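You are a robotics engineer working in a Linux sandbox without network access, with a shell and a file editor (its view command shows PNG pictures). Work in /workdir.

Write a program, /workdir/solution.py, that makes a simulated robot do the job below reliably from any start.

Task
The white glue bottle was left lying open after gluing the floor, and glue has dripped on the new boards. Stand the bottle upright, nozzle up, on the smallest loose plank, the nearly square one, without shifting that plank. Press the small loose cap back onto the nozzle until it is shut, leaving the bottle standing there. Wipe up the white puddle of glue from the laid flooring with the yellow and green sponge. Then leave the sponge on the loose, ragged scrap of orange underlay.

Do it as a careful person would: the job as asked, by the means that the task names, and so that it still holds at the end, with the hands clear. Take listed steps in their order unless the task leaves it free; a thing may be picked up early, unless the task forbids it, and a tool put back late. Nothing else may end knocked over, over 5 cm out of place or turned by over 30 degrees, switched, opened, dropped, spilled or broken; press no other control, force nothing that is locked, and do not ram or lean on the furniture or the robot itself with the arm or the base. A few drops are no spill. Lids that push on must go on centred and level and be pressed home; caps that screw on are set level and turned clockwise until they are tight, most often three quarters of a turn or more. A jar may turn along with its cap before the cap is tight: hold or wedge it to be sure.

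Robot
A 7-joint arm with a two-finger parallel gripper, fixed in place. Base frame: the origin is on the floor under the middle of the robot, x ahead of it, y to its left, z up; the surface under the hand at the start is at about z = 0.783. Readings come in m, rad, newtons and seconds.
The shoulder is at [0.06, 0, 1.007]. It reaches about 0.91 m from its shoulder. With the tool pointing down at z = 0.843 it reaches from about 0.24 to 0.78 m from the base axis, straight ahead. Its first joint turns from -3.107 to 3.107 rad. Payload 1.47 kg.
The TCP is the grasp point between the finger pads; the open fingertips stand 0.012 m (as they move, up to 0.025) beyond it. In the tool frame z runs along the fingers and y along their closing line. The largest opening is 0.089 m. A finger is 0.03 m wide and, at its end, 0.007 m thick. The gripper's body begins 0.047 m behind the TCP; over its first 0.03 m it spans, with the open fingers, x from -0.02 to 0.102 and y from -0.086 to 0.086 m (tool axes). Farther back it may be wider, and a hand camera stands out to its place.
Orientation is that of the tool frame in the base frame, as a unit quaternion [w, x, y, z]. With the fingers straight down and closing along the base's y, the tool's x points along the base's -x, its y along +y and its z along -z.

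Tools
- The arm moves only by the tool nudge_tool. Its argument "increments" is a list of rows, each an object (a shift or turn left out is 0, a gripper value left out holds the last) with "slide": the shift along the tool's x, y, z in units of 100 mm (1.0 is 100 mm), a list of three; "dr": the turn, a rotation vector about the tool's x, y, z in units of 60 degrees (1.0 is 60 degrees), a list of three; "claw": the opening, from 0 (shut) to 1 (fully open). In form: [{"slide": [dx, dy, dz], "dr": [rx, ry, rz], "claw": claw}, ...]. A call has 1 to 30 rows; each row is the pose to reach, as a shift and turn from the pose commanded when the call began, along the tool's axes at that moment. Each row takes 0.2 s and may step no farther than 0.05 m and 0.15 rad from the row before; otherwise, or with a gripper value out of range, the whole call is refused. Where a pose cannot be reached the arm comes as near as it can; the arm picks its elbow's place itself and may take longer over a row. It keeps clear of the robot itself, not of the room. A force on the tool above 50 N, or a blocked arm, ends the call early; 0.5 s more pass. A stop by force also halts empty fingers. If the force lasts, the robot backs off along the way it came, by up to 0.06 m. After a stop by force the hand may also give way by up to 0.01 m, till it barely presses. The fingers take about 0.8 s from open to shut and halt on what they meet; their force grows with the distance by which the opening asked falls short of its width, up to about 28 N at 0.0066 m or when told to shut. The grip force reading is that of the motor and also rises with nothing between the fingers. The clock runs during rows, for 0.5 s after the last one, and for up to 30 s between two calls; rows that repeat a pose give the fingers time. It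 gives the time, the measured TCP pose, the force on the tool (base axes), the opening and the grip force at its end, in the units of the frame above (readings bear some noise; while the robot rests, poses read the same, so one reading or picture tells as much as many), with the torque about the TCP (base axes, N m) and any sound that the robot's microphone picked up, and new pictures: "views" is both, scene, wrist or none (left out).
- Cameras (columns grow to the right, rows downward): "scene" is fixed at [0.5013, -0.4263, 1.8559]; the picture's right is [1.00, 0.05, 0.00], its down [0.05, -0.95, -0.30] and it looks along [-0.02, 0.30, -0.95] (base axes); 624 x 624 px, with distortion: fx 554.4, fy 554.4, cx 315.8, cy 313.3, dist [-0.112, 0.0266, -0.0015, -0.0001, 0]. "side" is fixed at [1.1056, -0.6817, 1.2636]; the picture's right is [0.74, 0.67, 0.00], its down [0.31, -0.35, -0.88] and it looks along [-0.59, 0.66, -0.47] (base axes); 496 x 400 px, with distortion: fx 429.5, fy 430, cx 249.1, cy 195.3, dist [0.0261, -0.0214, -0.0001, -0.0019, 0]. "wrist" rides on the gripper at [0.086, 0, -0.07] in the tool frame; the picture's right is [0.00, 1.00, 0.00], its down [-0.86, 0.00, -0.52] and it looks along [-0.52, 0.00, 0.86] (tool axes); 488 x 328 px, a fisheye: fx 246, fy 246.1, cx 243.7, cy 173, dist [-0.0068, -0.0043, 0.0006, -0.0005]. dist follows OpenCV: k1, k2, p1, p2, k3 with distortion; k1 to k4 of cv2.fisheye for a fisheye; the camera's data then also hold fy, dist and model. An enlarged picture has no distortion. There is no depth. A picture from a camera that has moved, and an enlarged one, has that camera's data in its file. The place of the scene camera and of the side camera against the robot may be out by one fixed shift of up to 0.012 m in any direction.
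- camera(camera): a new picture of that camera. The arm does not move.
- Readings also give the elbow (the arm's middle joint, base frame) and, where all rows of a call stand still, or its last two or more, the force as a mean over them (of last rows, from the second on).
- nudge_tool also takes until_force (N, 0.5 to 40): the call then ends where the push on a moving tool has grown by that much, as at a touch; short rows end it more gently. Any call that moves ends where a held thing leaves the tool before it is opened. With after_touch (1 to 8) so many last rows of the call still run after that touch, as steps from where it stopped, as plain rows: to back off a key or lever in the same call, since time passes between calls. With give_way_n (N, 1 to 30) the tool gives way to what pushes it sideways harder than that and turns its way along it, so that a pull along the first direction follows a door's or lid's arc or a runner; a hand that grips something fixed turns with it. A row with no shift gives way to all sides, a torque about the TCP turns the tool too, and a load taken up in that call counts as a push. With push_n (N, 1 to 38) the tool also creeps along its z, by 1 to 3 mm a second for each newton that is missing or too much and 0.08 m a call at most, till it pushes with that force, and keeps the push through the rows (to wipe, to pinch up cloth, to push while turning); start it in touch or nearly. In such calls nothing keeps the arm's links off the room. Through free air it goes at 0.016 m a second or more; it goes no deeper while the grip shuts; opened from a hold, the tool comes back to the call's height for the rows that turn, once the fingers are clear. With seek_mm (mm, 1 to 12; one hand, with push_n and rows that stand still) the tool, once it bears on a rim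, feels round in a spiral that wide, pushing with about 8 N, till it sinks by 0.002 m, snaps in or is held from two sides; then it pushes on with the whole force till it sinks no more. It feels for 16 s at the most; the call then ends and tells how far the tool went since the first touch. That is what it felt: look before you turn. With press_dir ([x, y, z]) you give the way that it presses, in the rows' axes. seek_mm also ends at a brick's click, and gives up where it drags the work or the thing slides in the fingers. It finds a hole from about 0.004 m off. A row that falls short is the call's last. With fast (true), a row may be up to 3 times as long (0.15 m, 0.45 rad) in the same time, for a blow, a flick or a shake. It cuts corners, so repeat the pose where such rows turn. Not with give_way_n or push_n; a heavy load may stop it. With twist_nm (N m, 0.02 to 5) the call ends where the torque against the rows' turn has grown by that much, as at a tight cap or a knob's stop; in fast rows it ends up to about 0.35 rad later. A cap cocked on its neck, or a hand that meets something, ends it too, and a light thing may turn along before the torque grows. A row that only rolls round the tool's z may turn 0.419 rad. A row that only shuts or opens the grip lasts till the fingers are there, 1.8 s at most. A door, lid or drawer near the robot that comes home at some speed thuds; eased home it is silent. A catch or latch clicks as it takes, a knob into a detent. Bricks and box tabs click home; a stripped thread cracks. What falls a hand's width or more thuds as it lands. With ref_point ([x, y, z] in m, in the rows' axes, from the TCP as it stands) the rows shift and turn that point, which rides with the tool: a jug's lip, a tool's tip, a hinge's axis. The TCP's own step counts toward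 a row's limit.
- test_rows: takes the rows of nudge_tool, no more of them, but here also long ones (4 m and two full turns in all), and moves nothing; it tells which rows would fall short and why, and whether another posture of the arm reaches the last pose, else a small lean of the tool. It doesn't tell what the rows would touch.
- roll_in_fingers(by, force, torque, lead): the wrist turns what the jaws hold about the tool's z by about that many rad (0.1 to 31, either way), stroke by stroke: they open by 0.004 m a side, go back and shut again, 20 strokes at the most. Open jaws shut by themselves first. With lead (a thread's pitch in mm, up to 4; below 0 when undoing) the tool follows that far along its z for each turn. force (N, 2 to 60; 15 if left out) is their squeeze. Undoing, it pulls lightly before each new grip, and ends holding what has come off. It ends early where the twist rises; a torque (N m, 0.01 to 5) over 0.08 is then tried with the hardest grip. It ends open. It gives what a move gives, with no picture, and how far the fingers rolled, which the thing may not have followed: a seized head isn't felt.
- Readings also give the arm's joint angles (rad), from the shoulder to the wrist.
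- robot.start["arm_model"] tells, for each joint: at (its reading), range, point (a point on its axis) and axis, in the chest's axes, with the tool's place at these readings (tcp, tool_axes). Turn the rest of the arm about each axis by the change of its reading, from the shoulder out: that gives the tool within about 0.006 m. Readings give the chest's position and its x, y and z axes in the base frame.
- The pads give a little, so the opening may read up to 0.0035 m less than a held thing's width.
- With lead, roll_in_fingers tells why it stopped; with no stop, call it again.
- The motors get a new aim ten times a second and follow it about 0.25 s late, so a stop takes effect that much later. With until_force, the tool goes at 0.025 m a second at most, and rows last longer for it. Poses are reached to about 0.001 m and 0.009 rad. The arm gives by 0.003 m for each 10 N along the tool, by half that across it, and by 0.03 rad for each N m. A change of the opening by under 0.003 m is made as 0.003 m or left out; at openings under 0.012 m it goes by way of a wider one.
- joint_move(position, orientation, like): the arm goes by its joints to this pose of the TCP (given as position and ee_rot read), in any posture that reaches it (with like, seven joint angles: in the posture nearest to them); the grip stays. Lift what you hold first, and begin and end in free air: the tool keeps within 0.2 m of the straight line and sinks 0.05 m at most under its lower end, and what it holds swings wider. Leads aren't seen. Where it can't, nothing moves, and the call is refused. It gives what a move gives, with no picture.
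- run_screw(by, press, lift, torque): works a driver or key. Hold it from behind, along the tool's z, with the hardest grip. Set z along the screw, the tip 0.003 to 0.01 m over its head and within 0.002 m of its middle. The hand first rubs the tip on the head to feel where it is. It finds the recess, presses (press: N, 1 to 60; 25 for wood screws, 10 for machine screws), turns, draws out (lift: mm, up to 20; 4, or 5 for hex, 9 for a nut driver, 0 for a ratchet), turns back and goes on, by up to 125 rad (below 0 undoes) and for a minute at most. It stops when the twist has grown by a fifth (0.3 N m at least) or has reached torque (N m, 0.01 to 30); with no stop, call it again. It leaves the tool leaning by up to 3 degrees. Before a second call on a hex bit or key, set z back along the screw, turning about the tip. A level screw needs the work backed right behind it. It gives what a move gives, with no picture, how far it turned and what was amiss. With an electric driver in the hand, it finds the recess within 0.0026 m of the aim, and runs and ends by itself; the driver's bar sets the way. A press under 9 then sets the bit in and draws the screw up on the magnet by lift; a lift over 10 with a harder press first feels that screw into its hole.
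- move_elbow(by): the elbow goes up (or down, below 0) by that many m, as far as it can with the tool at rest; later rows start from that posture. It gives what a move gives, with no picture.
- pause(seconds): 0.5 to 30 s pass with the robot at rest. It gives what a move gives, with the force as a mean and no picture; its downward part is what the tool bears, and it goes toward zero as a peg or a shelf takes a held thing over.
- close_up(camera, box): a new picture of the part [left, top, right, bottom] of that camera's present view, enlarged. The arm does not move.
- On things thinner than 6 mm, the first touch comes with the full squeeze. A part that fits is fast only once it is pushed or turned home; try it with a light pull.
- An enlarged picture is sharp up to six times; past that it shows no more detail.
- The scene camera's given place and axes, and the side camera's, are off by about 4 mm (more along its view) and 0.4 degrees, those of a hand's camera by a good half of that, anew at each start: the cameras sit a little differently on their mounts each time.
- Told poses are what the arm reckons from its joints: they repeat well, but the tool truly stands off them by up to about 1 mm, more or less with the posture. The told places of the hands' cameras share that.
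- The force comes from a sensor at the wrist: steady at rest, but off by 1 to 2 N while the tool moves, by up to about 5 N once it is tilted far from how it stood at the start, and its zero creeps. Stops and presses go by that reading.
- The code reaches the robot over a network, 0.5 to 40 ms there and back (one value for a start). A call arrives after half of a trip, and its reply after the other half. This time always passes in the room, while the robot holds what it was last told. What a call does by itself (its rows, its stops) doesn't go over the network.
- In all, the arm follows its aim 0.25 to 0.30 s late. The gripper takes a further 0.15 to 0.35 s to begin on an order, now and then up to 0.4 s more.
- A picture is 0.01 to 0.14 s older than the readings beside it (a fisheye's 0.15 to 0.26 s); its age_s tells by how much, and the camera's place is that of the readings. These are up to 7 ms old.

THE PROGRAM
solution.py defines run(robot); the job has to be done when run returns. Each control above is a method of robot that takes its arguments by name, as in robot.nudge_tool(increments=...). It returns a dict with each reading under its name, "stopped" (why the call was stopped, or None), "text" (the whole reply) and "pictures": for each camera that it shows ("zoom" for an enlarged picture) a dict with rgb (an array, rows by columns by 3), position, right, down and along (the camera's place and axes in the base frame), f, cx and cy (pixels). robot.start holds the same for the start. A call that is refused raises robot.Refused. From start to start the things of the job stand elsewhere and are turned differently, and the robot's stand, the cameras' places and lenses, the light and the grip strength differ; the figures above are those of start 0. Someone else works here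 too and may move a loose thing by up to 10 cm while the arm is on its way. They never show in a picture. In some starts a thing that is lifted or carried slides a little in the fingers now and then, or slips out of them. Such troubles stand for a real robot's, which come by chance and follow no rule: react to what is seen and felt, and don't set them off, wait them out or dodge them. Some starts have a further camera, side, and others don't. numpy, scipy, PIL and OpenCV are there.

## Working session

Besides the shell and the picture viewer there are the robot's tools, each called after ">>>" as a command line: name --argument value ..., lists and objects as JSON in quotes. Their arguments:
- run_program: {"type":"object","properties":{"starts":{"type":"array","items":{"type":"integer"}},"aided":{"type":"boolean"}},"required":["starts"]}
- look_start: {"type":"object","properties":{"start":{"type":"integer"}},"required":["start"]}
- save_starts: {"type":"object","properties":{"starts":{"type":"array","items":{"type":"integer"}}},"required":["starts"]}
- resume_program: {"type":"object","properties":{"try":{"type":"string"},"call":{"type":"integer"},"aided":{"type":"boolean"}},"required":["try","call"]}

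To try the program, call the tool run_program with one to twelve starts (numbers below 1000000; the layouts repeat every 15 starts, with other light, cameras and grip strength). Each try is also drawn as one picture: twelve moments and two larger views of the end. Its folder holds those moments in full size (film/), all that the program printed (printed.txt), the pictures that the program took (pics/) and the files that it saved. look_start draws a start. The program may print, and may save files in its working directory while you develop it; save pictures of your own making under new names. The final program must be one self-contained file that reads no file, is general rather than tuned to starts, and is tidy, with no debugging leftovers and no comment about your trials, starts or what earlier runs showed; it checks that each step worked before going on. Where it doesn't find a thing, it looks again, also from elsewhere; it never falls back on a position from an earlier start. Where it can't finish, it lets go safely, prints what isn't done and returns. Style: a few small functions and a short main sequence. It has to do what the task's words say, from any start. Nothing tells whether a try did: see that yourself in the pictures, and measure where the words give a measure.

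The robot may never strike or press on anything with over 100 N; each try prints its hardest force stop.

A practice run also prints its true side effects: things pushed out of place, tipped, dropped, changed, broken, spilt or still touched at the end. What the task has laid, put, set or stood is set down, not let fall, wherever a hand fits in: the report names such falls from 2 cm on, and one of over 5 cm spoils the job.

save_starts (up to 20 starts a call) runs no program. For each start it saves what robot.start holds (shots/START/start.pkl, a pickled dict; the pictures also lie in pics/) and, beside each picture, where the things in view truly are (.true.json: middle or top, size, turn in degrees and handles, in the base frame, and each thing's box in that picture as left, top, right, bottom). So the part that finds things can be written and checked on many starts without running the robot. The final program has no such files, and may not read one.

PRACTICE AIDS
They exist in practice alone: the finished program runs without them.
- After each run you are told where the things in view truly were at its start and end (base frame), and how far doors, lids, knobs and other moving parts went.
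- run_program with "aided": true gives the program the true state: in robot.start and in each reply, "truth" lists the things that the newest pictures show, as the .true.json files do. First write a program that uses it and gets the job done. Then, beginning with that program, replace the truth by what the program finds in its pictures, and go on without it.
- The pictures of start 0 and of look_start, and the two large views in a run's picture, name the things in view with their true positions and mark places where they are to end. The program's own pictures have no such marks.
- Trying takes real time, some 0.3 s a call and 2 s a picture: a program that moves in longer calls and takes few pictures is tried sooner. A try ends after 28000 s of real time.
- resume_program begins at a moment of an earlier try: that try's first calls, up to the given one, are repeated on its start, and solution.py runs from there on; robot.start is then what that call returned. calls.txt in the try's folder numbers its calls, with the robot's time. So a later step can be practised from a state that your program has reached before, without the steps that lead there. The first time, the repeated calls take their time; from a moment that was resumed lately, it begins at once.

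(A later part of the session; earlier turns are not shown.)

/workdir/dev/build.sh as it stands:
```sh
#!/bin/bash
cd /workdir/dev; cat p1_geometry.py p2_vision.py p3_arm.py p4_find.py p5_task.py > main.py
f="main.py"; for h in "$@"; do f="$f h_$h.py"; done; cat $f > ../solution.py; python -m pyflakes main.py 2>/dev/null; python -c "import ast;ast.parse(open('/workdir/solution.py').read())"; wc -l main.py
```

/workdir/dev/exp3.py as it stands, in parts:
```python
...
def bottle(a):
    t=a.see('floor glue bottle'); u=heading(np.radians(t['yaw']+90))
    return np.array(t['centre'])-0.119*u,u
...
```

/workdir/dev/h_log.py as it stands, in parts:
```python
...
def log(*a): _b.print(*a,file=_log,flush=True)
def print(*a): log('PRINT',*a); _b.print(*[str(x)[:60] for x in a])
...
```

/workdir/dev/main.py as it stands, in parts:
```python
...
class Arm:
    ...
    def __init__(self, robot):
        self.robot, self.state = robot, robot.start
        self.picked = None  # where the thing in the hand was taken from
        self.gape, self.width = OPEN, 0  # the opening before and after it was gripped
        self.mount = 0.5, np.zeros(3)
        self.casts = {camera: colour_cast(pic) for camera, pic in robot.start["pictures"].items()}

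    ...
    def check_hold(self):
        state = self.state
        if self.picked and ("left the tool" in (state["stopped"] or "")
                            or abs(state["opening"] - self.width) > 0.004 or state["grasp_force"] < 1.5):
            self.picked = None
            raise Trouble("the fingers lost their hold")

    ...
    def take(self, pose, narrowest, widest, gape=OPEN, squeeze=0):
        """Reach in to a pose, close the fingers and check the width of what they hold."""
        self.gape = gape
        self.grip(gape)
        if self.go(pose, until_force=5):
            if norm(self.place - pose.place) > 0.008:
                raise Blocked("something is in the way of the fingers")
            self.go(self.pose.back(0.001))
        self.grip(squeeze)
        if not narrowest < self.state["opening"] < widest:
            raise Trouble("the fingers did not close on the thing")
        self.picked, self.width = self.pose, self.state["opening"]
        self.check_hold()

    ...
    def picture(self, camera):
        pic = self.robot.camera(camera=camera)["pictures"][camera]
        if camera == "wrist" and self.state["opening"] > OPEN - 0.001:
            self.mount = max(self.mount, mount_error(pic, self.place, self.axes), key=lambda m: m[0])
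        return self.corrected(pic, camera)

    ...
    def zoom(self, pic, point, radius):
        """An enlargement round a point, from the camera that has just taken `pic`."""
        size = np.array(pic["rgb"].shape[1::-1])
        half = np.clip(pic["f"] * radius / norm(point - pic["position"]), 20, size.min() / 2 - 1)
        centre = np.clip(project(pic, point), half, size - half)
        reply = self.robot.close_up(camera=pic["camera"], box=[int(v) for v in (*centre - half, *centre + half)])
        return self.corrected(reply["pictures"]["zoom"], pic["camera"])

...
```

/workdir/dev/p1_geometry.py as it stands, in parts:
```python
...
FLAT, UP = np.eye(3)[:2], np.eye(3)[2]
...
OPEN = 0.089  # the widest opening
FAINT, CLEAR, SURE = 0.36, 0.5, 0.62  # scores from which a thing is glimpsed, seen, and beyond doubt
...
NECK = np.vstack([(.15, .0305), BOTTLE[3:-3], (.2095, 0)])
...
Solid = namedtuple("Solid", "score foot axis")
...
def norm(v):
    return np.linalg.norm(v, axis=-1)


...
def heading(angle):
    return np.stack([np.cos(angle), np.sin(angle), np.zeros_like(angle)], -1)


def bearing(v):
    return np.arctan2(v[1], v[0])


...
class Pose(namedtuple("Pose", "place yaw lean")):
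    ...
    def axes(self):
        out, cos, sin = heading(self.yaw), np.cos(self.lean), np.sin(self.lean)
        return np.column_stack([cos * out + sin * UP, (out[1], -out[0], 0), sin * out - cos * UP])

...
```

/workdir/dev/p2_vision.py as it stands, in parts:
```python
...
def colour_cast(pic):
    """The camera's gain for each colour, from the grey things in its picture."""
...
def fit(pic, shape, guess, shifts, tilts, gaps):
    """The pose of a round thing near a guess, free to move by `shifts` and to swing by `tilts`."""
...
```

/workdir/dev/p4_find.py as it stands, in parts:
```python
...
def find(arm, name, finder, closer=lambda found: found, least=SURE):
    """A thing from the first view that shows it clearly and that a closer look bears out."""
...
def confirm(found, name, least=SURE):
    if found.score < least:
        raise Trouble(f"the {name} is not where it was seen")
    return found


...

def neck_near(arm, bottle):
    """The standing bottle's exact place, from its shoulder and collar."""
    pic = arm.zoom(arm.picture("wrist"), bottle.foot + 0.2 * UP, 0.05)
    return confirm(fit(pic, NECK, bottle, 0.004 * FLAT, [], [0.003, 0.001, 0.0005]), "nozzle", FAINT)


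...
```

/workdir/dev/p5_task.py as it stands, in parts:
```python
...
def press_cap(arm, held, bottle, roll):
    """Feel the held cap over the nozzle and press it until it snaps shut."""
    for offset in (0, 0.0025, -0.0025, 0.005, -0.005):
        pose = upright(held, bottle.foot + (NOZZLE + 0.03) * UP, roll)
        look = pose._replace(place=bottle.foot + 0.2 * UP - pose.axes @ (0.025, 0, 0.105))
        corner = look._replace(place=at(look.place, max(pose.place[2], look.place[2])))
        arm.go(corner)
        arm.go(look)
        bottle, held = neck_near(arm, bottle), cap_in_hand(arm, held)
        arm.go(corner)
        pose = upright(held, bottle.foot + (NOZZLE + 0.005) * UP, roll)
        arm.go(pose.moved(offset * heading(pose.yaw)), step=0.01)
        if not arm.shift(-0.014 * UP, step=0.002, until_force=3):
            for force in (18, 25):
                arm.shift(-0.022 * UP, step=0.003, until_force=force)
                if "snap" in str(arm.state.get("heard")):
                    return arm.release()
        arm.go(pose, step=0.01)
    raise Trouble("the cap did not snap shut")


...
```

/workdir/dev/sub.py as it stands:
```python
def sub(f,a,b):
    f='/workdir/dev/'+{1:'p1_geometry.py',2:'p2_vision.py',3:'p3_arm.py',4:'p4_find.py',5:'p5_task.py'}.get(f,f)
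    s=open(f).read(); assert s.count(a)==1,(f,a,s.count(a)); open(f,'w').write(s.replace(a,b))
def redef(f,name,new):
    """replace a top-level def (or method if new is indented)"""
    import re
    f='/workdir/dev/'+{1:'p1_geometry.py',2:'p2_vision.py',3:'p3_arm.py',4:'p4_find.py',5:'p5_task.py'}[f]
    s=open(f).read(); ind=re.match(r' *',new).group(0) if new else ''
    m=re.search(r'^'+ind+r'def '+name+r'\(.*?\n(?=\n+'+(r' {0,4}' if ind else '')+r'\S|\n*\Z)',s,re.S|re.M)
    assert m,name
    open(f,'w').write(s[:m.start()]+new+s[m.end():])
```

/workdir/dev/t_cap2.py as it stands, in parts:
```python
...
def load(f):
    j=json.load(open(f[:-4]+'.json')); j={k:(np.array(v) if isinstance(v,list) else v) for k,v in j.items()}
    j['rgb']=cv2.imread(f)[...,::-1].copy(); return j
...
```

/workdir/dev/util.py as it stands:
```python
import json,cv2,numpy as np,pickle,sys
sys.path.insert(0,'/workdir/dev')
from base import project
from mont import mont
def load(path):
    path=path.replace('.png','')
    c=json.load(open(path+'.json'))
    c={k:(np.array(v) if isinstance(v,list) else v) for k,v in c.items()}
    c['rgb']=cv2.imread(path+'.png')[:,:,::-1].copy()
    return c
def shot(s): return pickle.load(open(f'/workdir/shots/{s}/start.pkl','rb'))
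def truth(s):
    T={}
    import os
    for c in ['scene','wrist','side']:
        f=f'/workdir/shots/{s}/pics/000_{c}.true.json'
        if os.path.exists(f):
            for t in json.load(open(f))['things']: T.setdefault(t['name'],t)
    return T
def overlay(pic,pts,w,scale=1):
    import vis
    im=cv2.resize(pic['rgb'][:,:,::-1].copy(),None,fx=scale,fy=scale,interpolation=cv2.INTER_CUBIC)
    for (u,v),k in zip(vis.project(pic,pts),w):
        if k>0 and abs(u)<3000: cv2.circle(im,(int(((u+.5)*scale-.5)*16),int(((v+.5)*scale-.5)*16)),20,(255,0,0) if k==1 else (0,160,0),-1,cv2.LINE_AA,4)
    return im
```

View /workdir/pics/m.png

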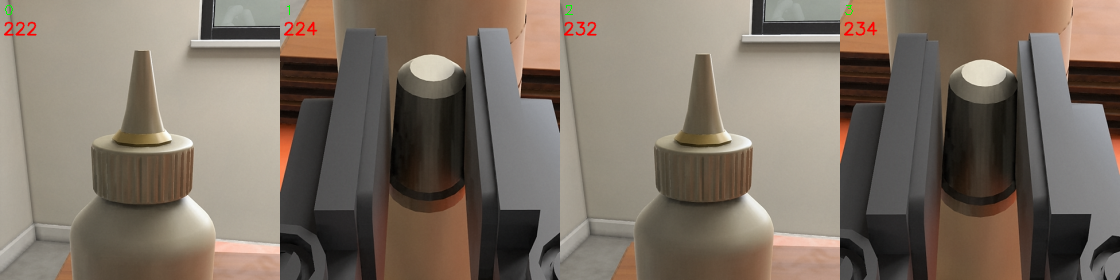

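```bash
cd /workdir/dev; python - <<'EOF'
from sub import *
redef(4,'neck_near','''def neck_near(arm, bottle, ways=FLAT):
    """The standing bottle's exact place, as far as it may vary in two ways, from its shoulder and collar."""
    pic = arm.zoom(arm.picture("wrist"), bottle.foot + 0.2 * UP, 0.05)
    return confirm(fit(pic, NECK, bottle, 0.004 * ways, [], [0.003, 0.001, 0.0005]), "nozzle", FAINT)
''')
sub(5,'neck_near(arm, bottle), cap_in_hand','neck_near(arm, bottle, arm.axes.T[:2]), cap_in_hand')
sub(3,'''        self.gape, self.width = OPEN, 0  # the opening before and after it was gripped
''','''        self.gape, self.width = OPEN, 0  # the opening before the grip, and the width of a rigid thing in it
''')
sub(3,'self.picked, self.width = self.pose, self.state["opening"]','self.picked, self.width = self.pose, 0 if squeeze else self.state["opening"]')
sub(3,'abs(state["opening"] - self.width) > 0.004','state["opening"] < self.width - 0.004')
EOF
./build.sh; python - <<'EOF'
from t_cap2 import *
for n in (222,232):
    p=load(f'/workdir/runs/034_start198/pics/{n}_zoom.png'); g=M.Solid(0,np.array([.332,.088,.798]),M.UP)
    out=M.heading(M.bearing(p['along']))
    for ways in (M.FLAT,np.array([M.UP,np.cross(M.UP,out)])):
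        b=M.fit(p,M.NECK,g,.004*ways,[],[.003,.001,.0005]); print(n,round(b.score,2),b.foot.round(4))
EOF
cat t_end.py
```

```text
1077 main.py
222 0.42 [0.334 0.086 0.798]
222 0.53 [0.333 0.088 0.799]
232 0.49 [0.334 0.084 0.798]
232 0.55 [0.334 0.088 0.798]
# mosaics of the floor round the puddle after the last wipe (from the wrist looks), works with or without the log
import sys,time,glob,re; sys.path.insert(0,'/workdir/dev')
from util import load,shot,truth,overlay,mont
exec(open('/workdir/dev/main.py').read())
ims=[];labs=[]
for d in sorted(glob.glob(f'/workdir/runs/{sys.argv[1]}*')):
    S=sorted(glob.glob(d+'/pics/*_scene.png'))
    c=puddle_in(None,load(S[1])).middle
    W=[load(f) for f in sorted(glob.glob(d+'/pics/*_wrist.png'))]
    W=[w for w in W if abs(w['position'][2]-BOARDS-.37)<.004 and apart(w['position'],c)<.17]
    if len(W)<3: print('no wipe',d); continue
    out=np.zeros((320,320,3),np.uint8); bestv=np.full((320,320),9.)
    for w in W[-3:]:
        p=Plan(w,BOARDS,c[:2],0.16,0.001); uv=project(w,p.points)[:320,:320]
        rgb=cv2.remap(w['rgb'],uv,None,cv2.INTER_LINEAR); v=abs(uv[...,1]-60)/100; v[(uv[...,1]<1)|(uv[...,1]>112)]=9
        out[v<bestv]=rgb[v<bestv]; bestv=np.minimum(v,bestv)
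    ims.append(out[::-1,:,::-1].copy()); labs.append(d[-3:]+f' {len(W)//3}')
mont(ims,'/workdir/pics/m.png',5,300,labs)
```

```bash
cd /workdir/dev; python - <<'EOF'
s=open('t_end.py').read()
s=s.replace("from util import load,shot","from util import load as _load,shot").replace("ims=[];labs=[]","ims=[];labs=[]\ndef load(f):\n    p=_load(f); p['cast']=colour_cast(p) if 'scene' in f else np.ones(3,np.float32); return p")
s=s.replace("sorted(glob.glob(d+'/pics/*_scene.png'))","sorted(glob.glob(d+'/pics/*_scene.png'),key=num)").replace("sorted(glob.glob(d+'/pics/*_wrist.png'))","sorted(glob.glob(d+'/pics/*_wrist.png'),key=num)").replace("ims=[];labs=[]","ims=[];labs=[];num=lambda f:int(f.split('/')[-1].split('_')[0])")
s=s.replace("5,300,labs","6,210,labs")
open('t_end.py','w').write(s)
EOF
python t_end.py 034; for r in 199 200 202 203 204 205; do grep glue_left ../runs/034_start$r/log.txt | awk '{printf "%s ", $3}'; echo; done
```

```text
no wipe /workdir/runs/034_start201
940 0 
947 0 
955 894 0 
944 21 0 
956 0 
751 522 0 
```

View /workdir/pics/m.png

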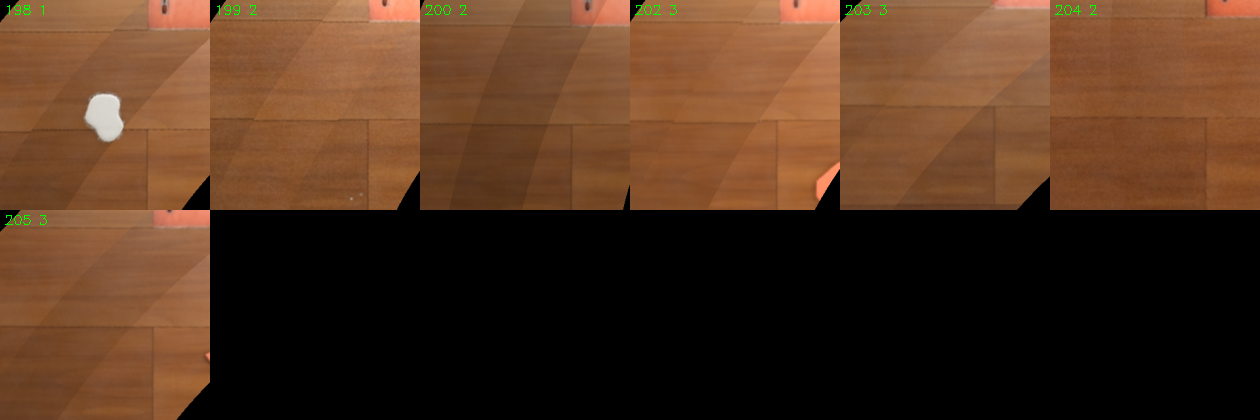

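```bash
cd /workdir; python - <<'EOF'
import glob,re,numpy as np,collections
def pts(txt,name,least):
    out=[]
    for m in re.finditer(r'^'+name+r' \[\d+s\] \(([\d.]+), array\(\[([^\]]*)\]\)',txt,re.M):
        if float(m[1])>least: out.append(np.array([float(x) for x in m[2].split(',')])[:2])
    return out
D=collections.defaultdict(list); n=0
for f in sorted(glob.glob('runs/0[123]*_start*/log.txt')):
    run=f.split('/')[1]
    if int(run[:3])<14 or run[:3] in ('027','028','030','031','032','033'): continue
    t=open(f).read(); s=int(run.split('start')[1]); n+=1
    t0=re.split(r'PRINT Looking|DROPPED',t)[0]
    first=re.split(r'nudge.*? 0\.0(?:59|60|61)\d* \d\d\.',t0)[0]
    for name,txt,least,k in [('bottle_near',first,.5,9),('cap_in',t0,.6,9),('sponge_in',t0,.62,2),('scrap_in',t0,.62,9),('plank_in',t0,.62,99)]:
        for p in pts(txt,name,least)[:k]: D[name,s%15].append((run,p))
    m=re.search(r'PRINT Looking again: (.*(not where|did not close|in the way).*)',t)
    if m and t.find(m[0])==t.find('PRINT Looking'): print(run,m[1])
print(n,'runs')
for (name,l),v in D.items():
    med=np.median([p for _,p in v],0); bad=collections.defaultdict(list)
    for r,p in v:
        if np.linalg.norm(p-med)>.028: bad[r].append((p-med).round(3).tolist())
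    for r,b in bad.items(): print(name,l,r,len(b),'of',sum(x==r for x,_ in v),b[0])
EOF
```

```text
014_start100 something is in the way of the fingers
014_start101 something is in the way of the fingers
014_start102 something is in the way of the fingers
014_start103 something is in the way of the fingers
014_start104 the bottle is not where it was seen
014_start105 something is in the way of the fingers
014_start107 something is in the way of the fingers
015_start104 the bottle is not where it was seen
015_start112 the bottle is not where it was seen
016_start112 the bottle is not where it was seen
016_start116 the bottle is not where it was seen
018_start133 the plank is not where it was seen
025_start187 something is in the way of the fingers
128 runs
bottle_near 11 022_start161 2 of 4 [-0.095, -0.053]
bottle_near 13 014_start103 2 of 4 [-0.1, -0.06]
bottle_near 0 014_start105 2 of 4 [-0.112, 0.052]
bottle_near 2 020_start122 2 of 4 [-0.108, 0.05]
bottle_near 2 029_start197 2 of 4 [-0.108, 0.044]
bottle_near 3 016_start108 2 of 4 [-0.109, 0.064]
bottle_near 9 022_start159 2 of 4 [-0.124, 0.032]
```

```bash
cd /workdir/dev; cat > h_mv.py <<'EOF'

ROUNDS=15
_R={}; _seen=set()
def prepare(r): _R['g']=np.random.default_rng(int(r.start['pictures']['scene']['rgb'].sum())+1)
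def _off(k):
    if k in _seen: return np.zeros(3)
    _seen.add(k); d=_R['g'].uniform(.02,.1)*heading(_R['g'].uniform(0,6.28)); log('FAKE',k,d); _b.print('FAKE',k,int(norm(d)*100)); return d
_tb,_cn,_tk,_st,_sb=take_bottle,cap_near,take_sponge,stow_sponge,stand_bottle
def take_bottle(arm,b,g): return _tb(arm,b._replace(foot=b.foot+_off('bottle')),g)
def cap_near(arm,s): return _cn(arm,s._replace(cap=s.cap._replace(foot=s.cap.foot+_off('cap'))))
def take_sponge(arm,s,*a): return _tk(arm,s._replace(middle=s.middle+_off('sponge')),*a)
def stow_sponge(arm,s): return _st(arm,s._replace(middle=s.middle+_off('scrap')))
def stand_bottle(arm,b,spot): return _sb(arm,b,spot+(_off('plank') if 'bottle' in _seen else 0))
EOF
./build.sh log mv
```

```text
1077 main.py
```

>>> run_program --starts '[206,207,208,209,210,211]' --aided true

```text
start 206: the program ran to its end; ended at 604 s after 389 calls; force stops 0; side effects: none; picture: runs/035_start206/film.png
truly, at the start (base frame, m): floor glue bottle middle [0.7, 0.078, 0.813], turned -73.0 degrees; short plank middle [0.328, 0.037, 0.79], turned 0.0 degrees; sponge middle [0.337, -0.115, 0.814]; underlay scrap middle [0.57, -0.579, 0.799], turned -101.0 degrees
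truly, at the end (base frame, m): floor glue bottle middle [0.332, 0.039, 0.917], turned 22.0 degrees; short plank middle [0.328, 0.037, 0.79], turned 0.0 degrees; sponge middle [0.579, -0.569, 0.817]; underlay scrap middle [0.57, -0.579, 0.799], turned -101.0 degrees; nozzle cap middle [0.332, 0.039, 1.028], turned -65.0 degrees
FAKE bottle 6
Looking again: the bottle is not where it was seen
FAKE plank 4
FAKE cap 8
FAKE sponge 8
FAKE scrap 9
Looking again: the scrap is not where it was seen
The job is done.
real 1008s

start 207: the program ran to its end; ended at 555 s after 351 calls; force stops 0; side effects: none; picture: runs/035_start207/film.png
truly, at the start (base frame, m): floor glue bottle middle [0.75, 0.078, 0.813], turned -73.0 degrees; short plank middle [0.378, 0.037, 0.79], turned 0.0 degrees; sponge middle [0.335, -0.092, 0.814]; underlay scrap middle [0.607, -0.456, 0.799], turned -6.0 degrees; nozzle cap middle [0.58, -0.1, 0.796], turned -90.0 degrees
truly, at the end (base frame, m): floor glue bottle middle [0.378, 0.038, 0.917], turned 22.0 degrees; short plank middle [0.378, 0.037, 0.79], turned 0.0 degrees; sponge middle [0.594, -0.457, 0.817]; underlay scrap middle [0.607, -0.456, 0.799], turned -6.0 degrees; nozzle cap middle [0.378, 0.038, 1.028], turned -70.0 degrees
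FAKE bottle 2
FAKE plank 3
Looking again: the plank is not where it was seen
FAKE cap 9
FAKE sponge 3
FAKE scrap 8
Looking again: the scrap is not where it was seen
The job is done.
real 846s

start 208: the program ran to its end; ended at 490 s after 304 calls; force stops 0; side effects: none; picture: runs/035_start208/film.png
truly, at the start (base frame, m): floor glue bottle middle [0.75, 0.078, 0.813], turned -73.0 degrees; short plank middle [0.378, 0.037, 0.79], turned 0.0 degrees; sponge middle [0.38, -0.146, 0.814]; underlay scrap middle [0.663, -0.438, 0.799], turned 173.0 degrees; nozzle cap middle [0.58, -0.1, 0.796], turned -90.0 degrees; full plank middle [0.705, 0.292, 0.82], turned -82.0 degrees; full plank middle [0.701, 0.283, 0.805], turned -83.0 degrees
truly, at the end (base frame, m): floor glue bottle middle [0.407, 0.057, 0.917], turned 24.0 degrees; short plank middle [0.378, 0.037, 0.79], turned 0.0 degrees; sponge middle [0.681, -0.416, 0.817]; underlay scrap middle [0.663, -0.438, 0.799], turned 173.0 degrees; nozzle cap middle [0.407, 0.057, 1.028], turned -68.0 degrees
FAKE bottle 9
Looking again: the bottle is not where it was seen
FAKE plank 3
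FAKE cap 4
FAKE sponge 3
FAKE scrap 2
The job is done.
real 867s

start 209: the program ran to its end; ended at 632 s after 386 calls; force stops 0; side effects: none; picture: runs/035_start209/film.png
truly, at the start (base frame, m): floor glue bottle middle [0.8, 0.078, 0.813], turned -73.0 degrees; short plank middle [0.428, 0.037, 0.79], turned 0.0 degrees; sponge middle [0.342, -0.304, 0.814]; underlay scrap middle [0.667, -0.448, 0.799], turned 9.0 degrees
truly, at the end (base frame, m): floor glue bottle middle [0.433, 0.038, 0.917], turned 20.0 degrees; short plank middle [0.428, 0.037, 0.79], turned 0.0 degrees; sponge middle [0.656, -0.451, 0.817]; underlay scrap middle [0.667, -0.448, 0.799], turned 9.0 degrees; nozzle cap middle [0.433, 0.038, 1.028], turned -73.0 degrees
FAKE bottle 7
Looking again: the bottle is not where it was seen
FAKE plank 7
Looking again: the plank is not where it was seen
FAKE cap 6
FAKE sponge 9
FAKE scrap 8
Looking again: the scrap is not where it was seen
The job is done.
real 1025s

start 210: the program ran to its end; ended at 672 s after 423 calls; force stops 0; side effects: none; picture: runs/035_start210/film.png
truly, at the start (base frame, m): floor glue bottle middle [0.7, 0.178, 0.813], turned -73.0 degrees; short plank middle [0.328, 0.137, 0.79], turned 0.0 degrees; sponge middle [0.258, -0.026, 0.814]; underlay scrap middle [0.646, -0.337, 0.799], turned -2.0 degrees; nozzle cap middle [0.53, 0.0, 0.796], turned -90.0 degrees
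truly, at the end (base frame, m): floor glue bottle middle [0.33, 0.135, 0.917], turned -149.0 degrees; short plank middle [0.328, 0.138, 0.79], turned 0.0 degrees; sponge middle [0.631, -0.339, 0.817]; underlay scrap middle [0.646, -0.337, 0.799], turned -2.0 degrees; nozzle cap middle [0.33, 0.135, 1.028], turned -63.0 degrees
FAKE bottle 7
Looking again: the bottle is not where it was seen
FAKE plank 8
Looking again: the plank is not where it was seen
FAKE cap 6
FAKE sponge 3
FAKE scrap 5
Looking again: the scrap is not where it was seen
The job is done.
real 1041s

start 211: the program ran to its end; ended at 558 s after 344 calls; force stops 0; side effects: none; picture: runs/035_start211/film.png
truly, at the start (base frame, m): floor glue bottle middle [0.75, 0.178, 0.813], turned -73.0 degrees; short plank middle [0.378, 0.137, 0.79], turned 0.0 degrees; sponge middle [0.383, -0.022, 0.814]; underlay scrap middle [0.605, -0.461, 0.799], turned 61.0 degrees; nozzle cap middle [0.58, 0.0, 0.796], turned -90.0 degrees
truly, at the end (base frame, m): floor glue bottle middle [0.384, 0.139, 0.917], turned -152.0 degrees; short plank middle [0.378, 0.137, 0.79], turned 0.0 degrees; sponge middle [0.575, -0.461, 0.817]; underlay scrap middle [0.605, -0.461, 0.799], turned 61.0 degrees; nozzle cap middle [0.384, 0.139, 1.028], turned -67.0 degrees
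FAKE bottle 5
Looking again: the bottle is not where it was seen
FAKE plank 5
Looking again: the plank is not where it was seen
FAKE cap 4
FAKE sponge 8
FAKE scrap 3
The job is done.
real 893s
```

```bash
cd /workdir/dev; ./build.sh; awk 'length>116{print FILENAME": "FNR": "length": "$0}' p*.py; python - <<'EOF'
import ast,re
s=open('main.py').read(); t=ast.parse(s)
names=[n.name for n in ast.walk(t) if isinstance(n,(ast.FunctionDef,ast.ClassDef))]+[a.asname or a.name for n in ast.walk(t) if isinstance(n,(ast.Import,ast.ImportFrom)) for a in n.names]+[x.id for n in t.body if isinstance(n,ast.Assign) for y in n.targets for x in ast.walk(y) if isinstance(x,ast.Name)]
print('unused',[n for n in names if len(re.findall(r'\b'+n+r'\b',s))<2])
print('triple blank',[s[:m.start()].count('\n') for m in re.finditer(r'\n\n\n\n',s)])
EOF
sed -n '/^# -* the cap/,/^def press_cap/p' p5_task.py
```

```text
1077 main.py
p4_find.py: 84: 120:     return confirm(best(fit(pic, BOTTLE, Solid(0, middle - balance(BOTTLE) * axis, axis), slack * shifts, slack * tilts,
p4_find.py: 85: 122:                             np.geomspace(slack, 0.001, 4)) for axis in axes for slack in (0.003, 0.008)), "bottle", CLEAR)
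p5_task.py: 67: 121:         margins = [ndimage.map_coordinates(room, (feet + s * axis - plan.points[0, 0]).T[1::-1] / plan.cell, order=0) - r
unused ['run']
triple blank [598]
# ---------------------------------------------------------------- the cap

def roomy(poses, bottle):
    return (pose for pose in poses if pose.reachable() and pose.room(bottle) > 0.003)


def roomiest(poses, bottle):
    """The first reachable pose that leaves the standing bottle ample room, or else the most."""
    return max(roomy(poses, bottle), key=lambda pose: min(pose.room(bottle), 0.035), default=None)


def skew(cap, grip):
    """From 0 for a grip across the cap to 1 for one from end to end."""
    return min(abs(cap.axis @ grip.axes[:, 1]), 1)


def span(cap, grip):
    """How wide the fingers open to go round the cap."""
    return 0.012 + 0.027 * skew(cap, grip) + 0.015 * np.sqrt(1 - skew(cap, grip) ** 2)


def leeway(site, grip):
    """The gap, as far as it matters, between the opened fingers and the kerbs."""
    x, y, z = ((site.kerbs - grip.place) @ grip.axes).T
    return np.max([abs(x) - 0.015, abs(y) - span(site.cap, grip) / 2 - 0.008, z - TIP], 0).min(initial=0.004)


def capping_grip(site):
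    """A grip from straight above from which the cap can be put on, if there is room for one."""
    cap = site.cap
    if lying(cap):
        tips = at(cap.foot + 0.02 * cap.axis, core(cap)[2] - 0.006)
        yaws = [bearing(cap.axis), bearing(-cap.axis)]
    else:
        tips = core(cap) - 0.003 * UP
        yaws = [azimuth(tips) + side * roll for roll, side in product(np.arange(0, 2.8, 0.45), (1, -1))]
    grips = (Pose(tips, yaw, 0).back(TIP) for yaw in yaws)
    return roomiest((grip for grip in grips if leeway(site, grip) > 0.003), site.bottle)


def cap_grip(site):
    """A capping grip, or else a pinch with the fingers' corners that will do to move the cap."""
    cap, pinches = site.cap, []
    yaws = bearing(cap.axis) + np.pi / 8 * np.array(sorted(range(16), key=lambda n: n % 4 > 0))
    for rise, lean, yaw in product([-0.004] if lying(cap) else [-0.004, 0.006], (0, 0.3, -0.3, 0.55), yaws):
        pose = Pose(core(cap) + rise * UP, yaw, lean)
        if not 0.45 < skew(cap, pose) < 0.97:
            pinches += [pose.moved(pose.axes @ (x, 0, -TIP)) for x in (0.01, -0.01) if x * lean >= 0]
    return capping_grip(site) or max(roomy(pinches, site.bottle), key=partial(leeway, site), default=None)


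def cap_near(arm, site):
    """The cap's exact pose, seen from where the hand is about to take it, or else from past the bottle."""
    grip, foot = cap_grip(site), site.cap.foot
    if grip:
        arm.approach(grip, 0.07)
    else:
        arm.hover(Pose(foot, bearing(foot - site.bottle.foot), 0))
    pic = arm.picture("wrist")
    cap = confirm(cap_in(arm, pic, middle=foot[:2], reach=0.05, cell=0.001), "cap", 0.55)
    return Site(site.bottle, cap, kerbs_in(pic, cap))


def find_cap(arm, bottle):
    return find(arm, "cap", cap_in, lambda cap: cap_near(arm, Site(bottle, cap)), CLEAR)


def take_cap(arm, site):
    """Grip the cap with the fingertips and lift it; gives its pose in the tool frame."""
    grip = needed(cap_grip(site), "cap")
    arm.approach(grip, 0.04)
    arm.take(grip, 0.009, span(site.cap, grip) - 0.008, gape=span(site.cap, grip))
    held = arm.pose.holding(site.cap)
    arm.shift(0.03 * UP, step=0.01)
    axis = unit(held.axis * [1, 0, 1])
    return held._replace(foot=core(held) * [1, 0, 1] - CAP[-1, 0] / 2 * axis, axis=axis)


def bare_floor(arm, plank, taken):
    """The spot nearest to the plank on a wide, bare stretch of the laid boards, well away from a taken one."""
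    plan = Plan(next(arm.views()), BOARDS)
    room = ndimage.distance_transform_edt(ndimage.binary_closing(plan.wood, iterations=2)) * plan.cell
    labels = ndimage.label(room > 0.03)[0]
    laid = labels == np.bincount(labels[labels > 0], minlength=1).argmax()
    spots = plan.points[laid & (room > 0.085) & (abs(apart(plan.points, SHOULDER) - 0.47) < 0.15)
                        & (apart(plan.points, taken) > 0.18)]
    return needed(min(spots, key=partial(apart, plank.middle), default=None), "bare floor")


def free_cap(arm, site, plank):
    """Move a cap that is hard to get at out into the open, setting the bottle aside if it is in the way."""
    if not cap_grip(site):
        bottle = site.bottle
        site = site._replace(bottle=bottle._replace(foot=bare_floor(arm, plank, site.cap.foot)))
        needed(cap_grip(site), "cap")
        stand_bottle(arm, bottle, site.bottle.foot)
    spot = bare_floor(arm, plank, site.bottle.foot)
    with suppress(Trouble):
        site = cap_near(arm, site)
    take_cap(arm, site)
    arm.go(arm.pose.aloft())
    arm.set_down(Pose(at(spot, arm.picked.place[2]), azimuth(spot) - arm.picked.roll, arm.picked.lean), 0.04)


def press_cap(arm, held, bottle, roll):
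```

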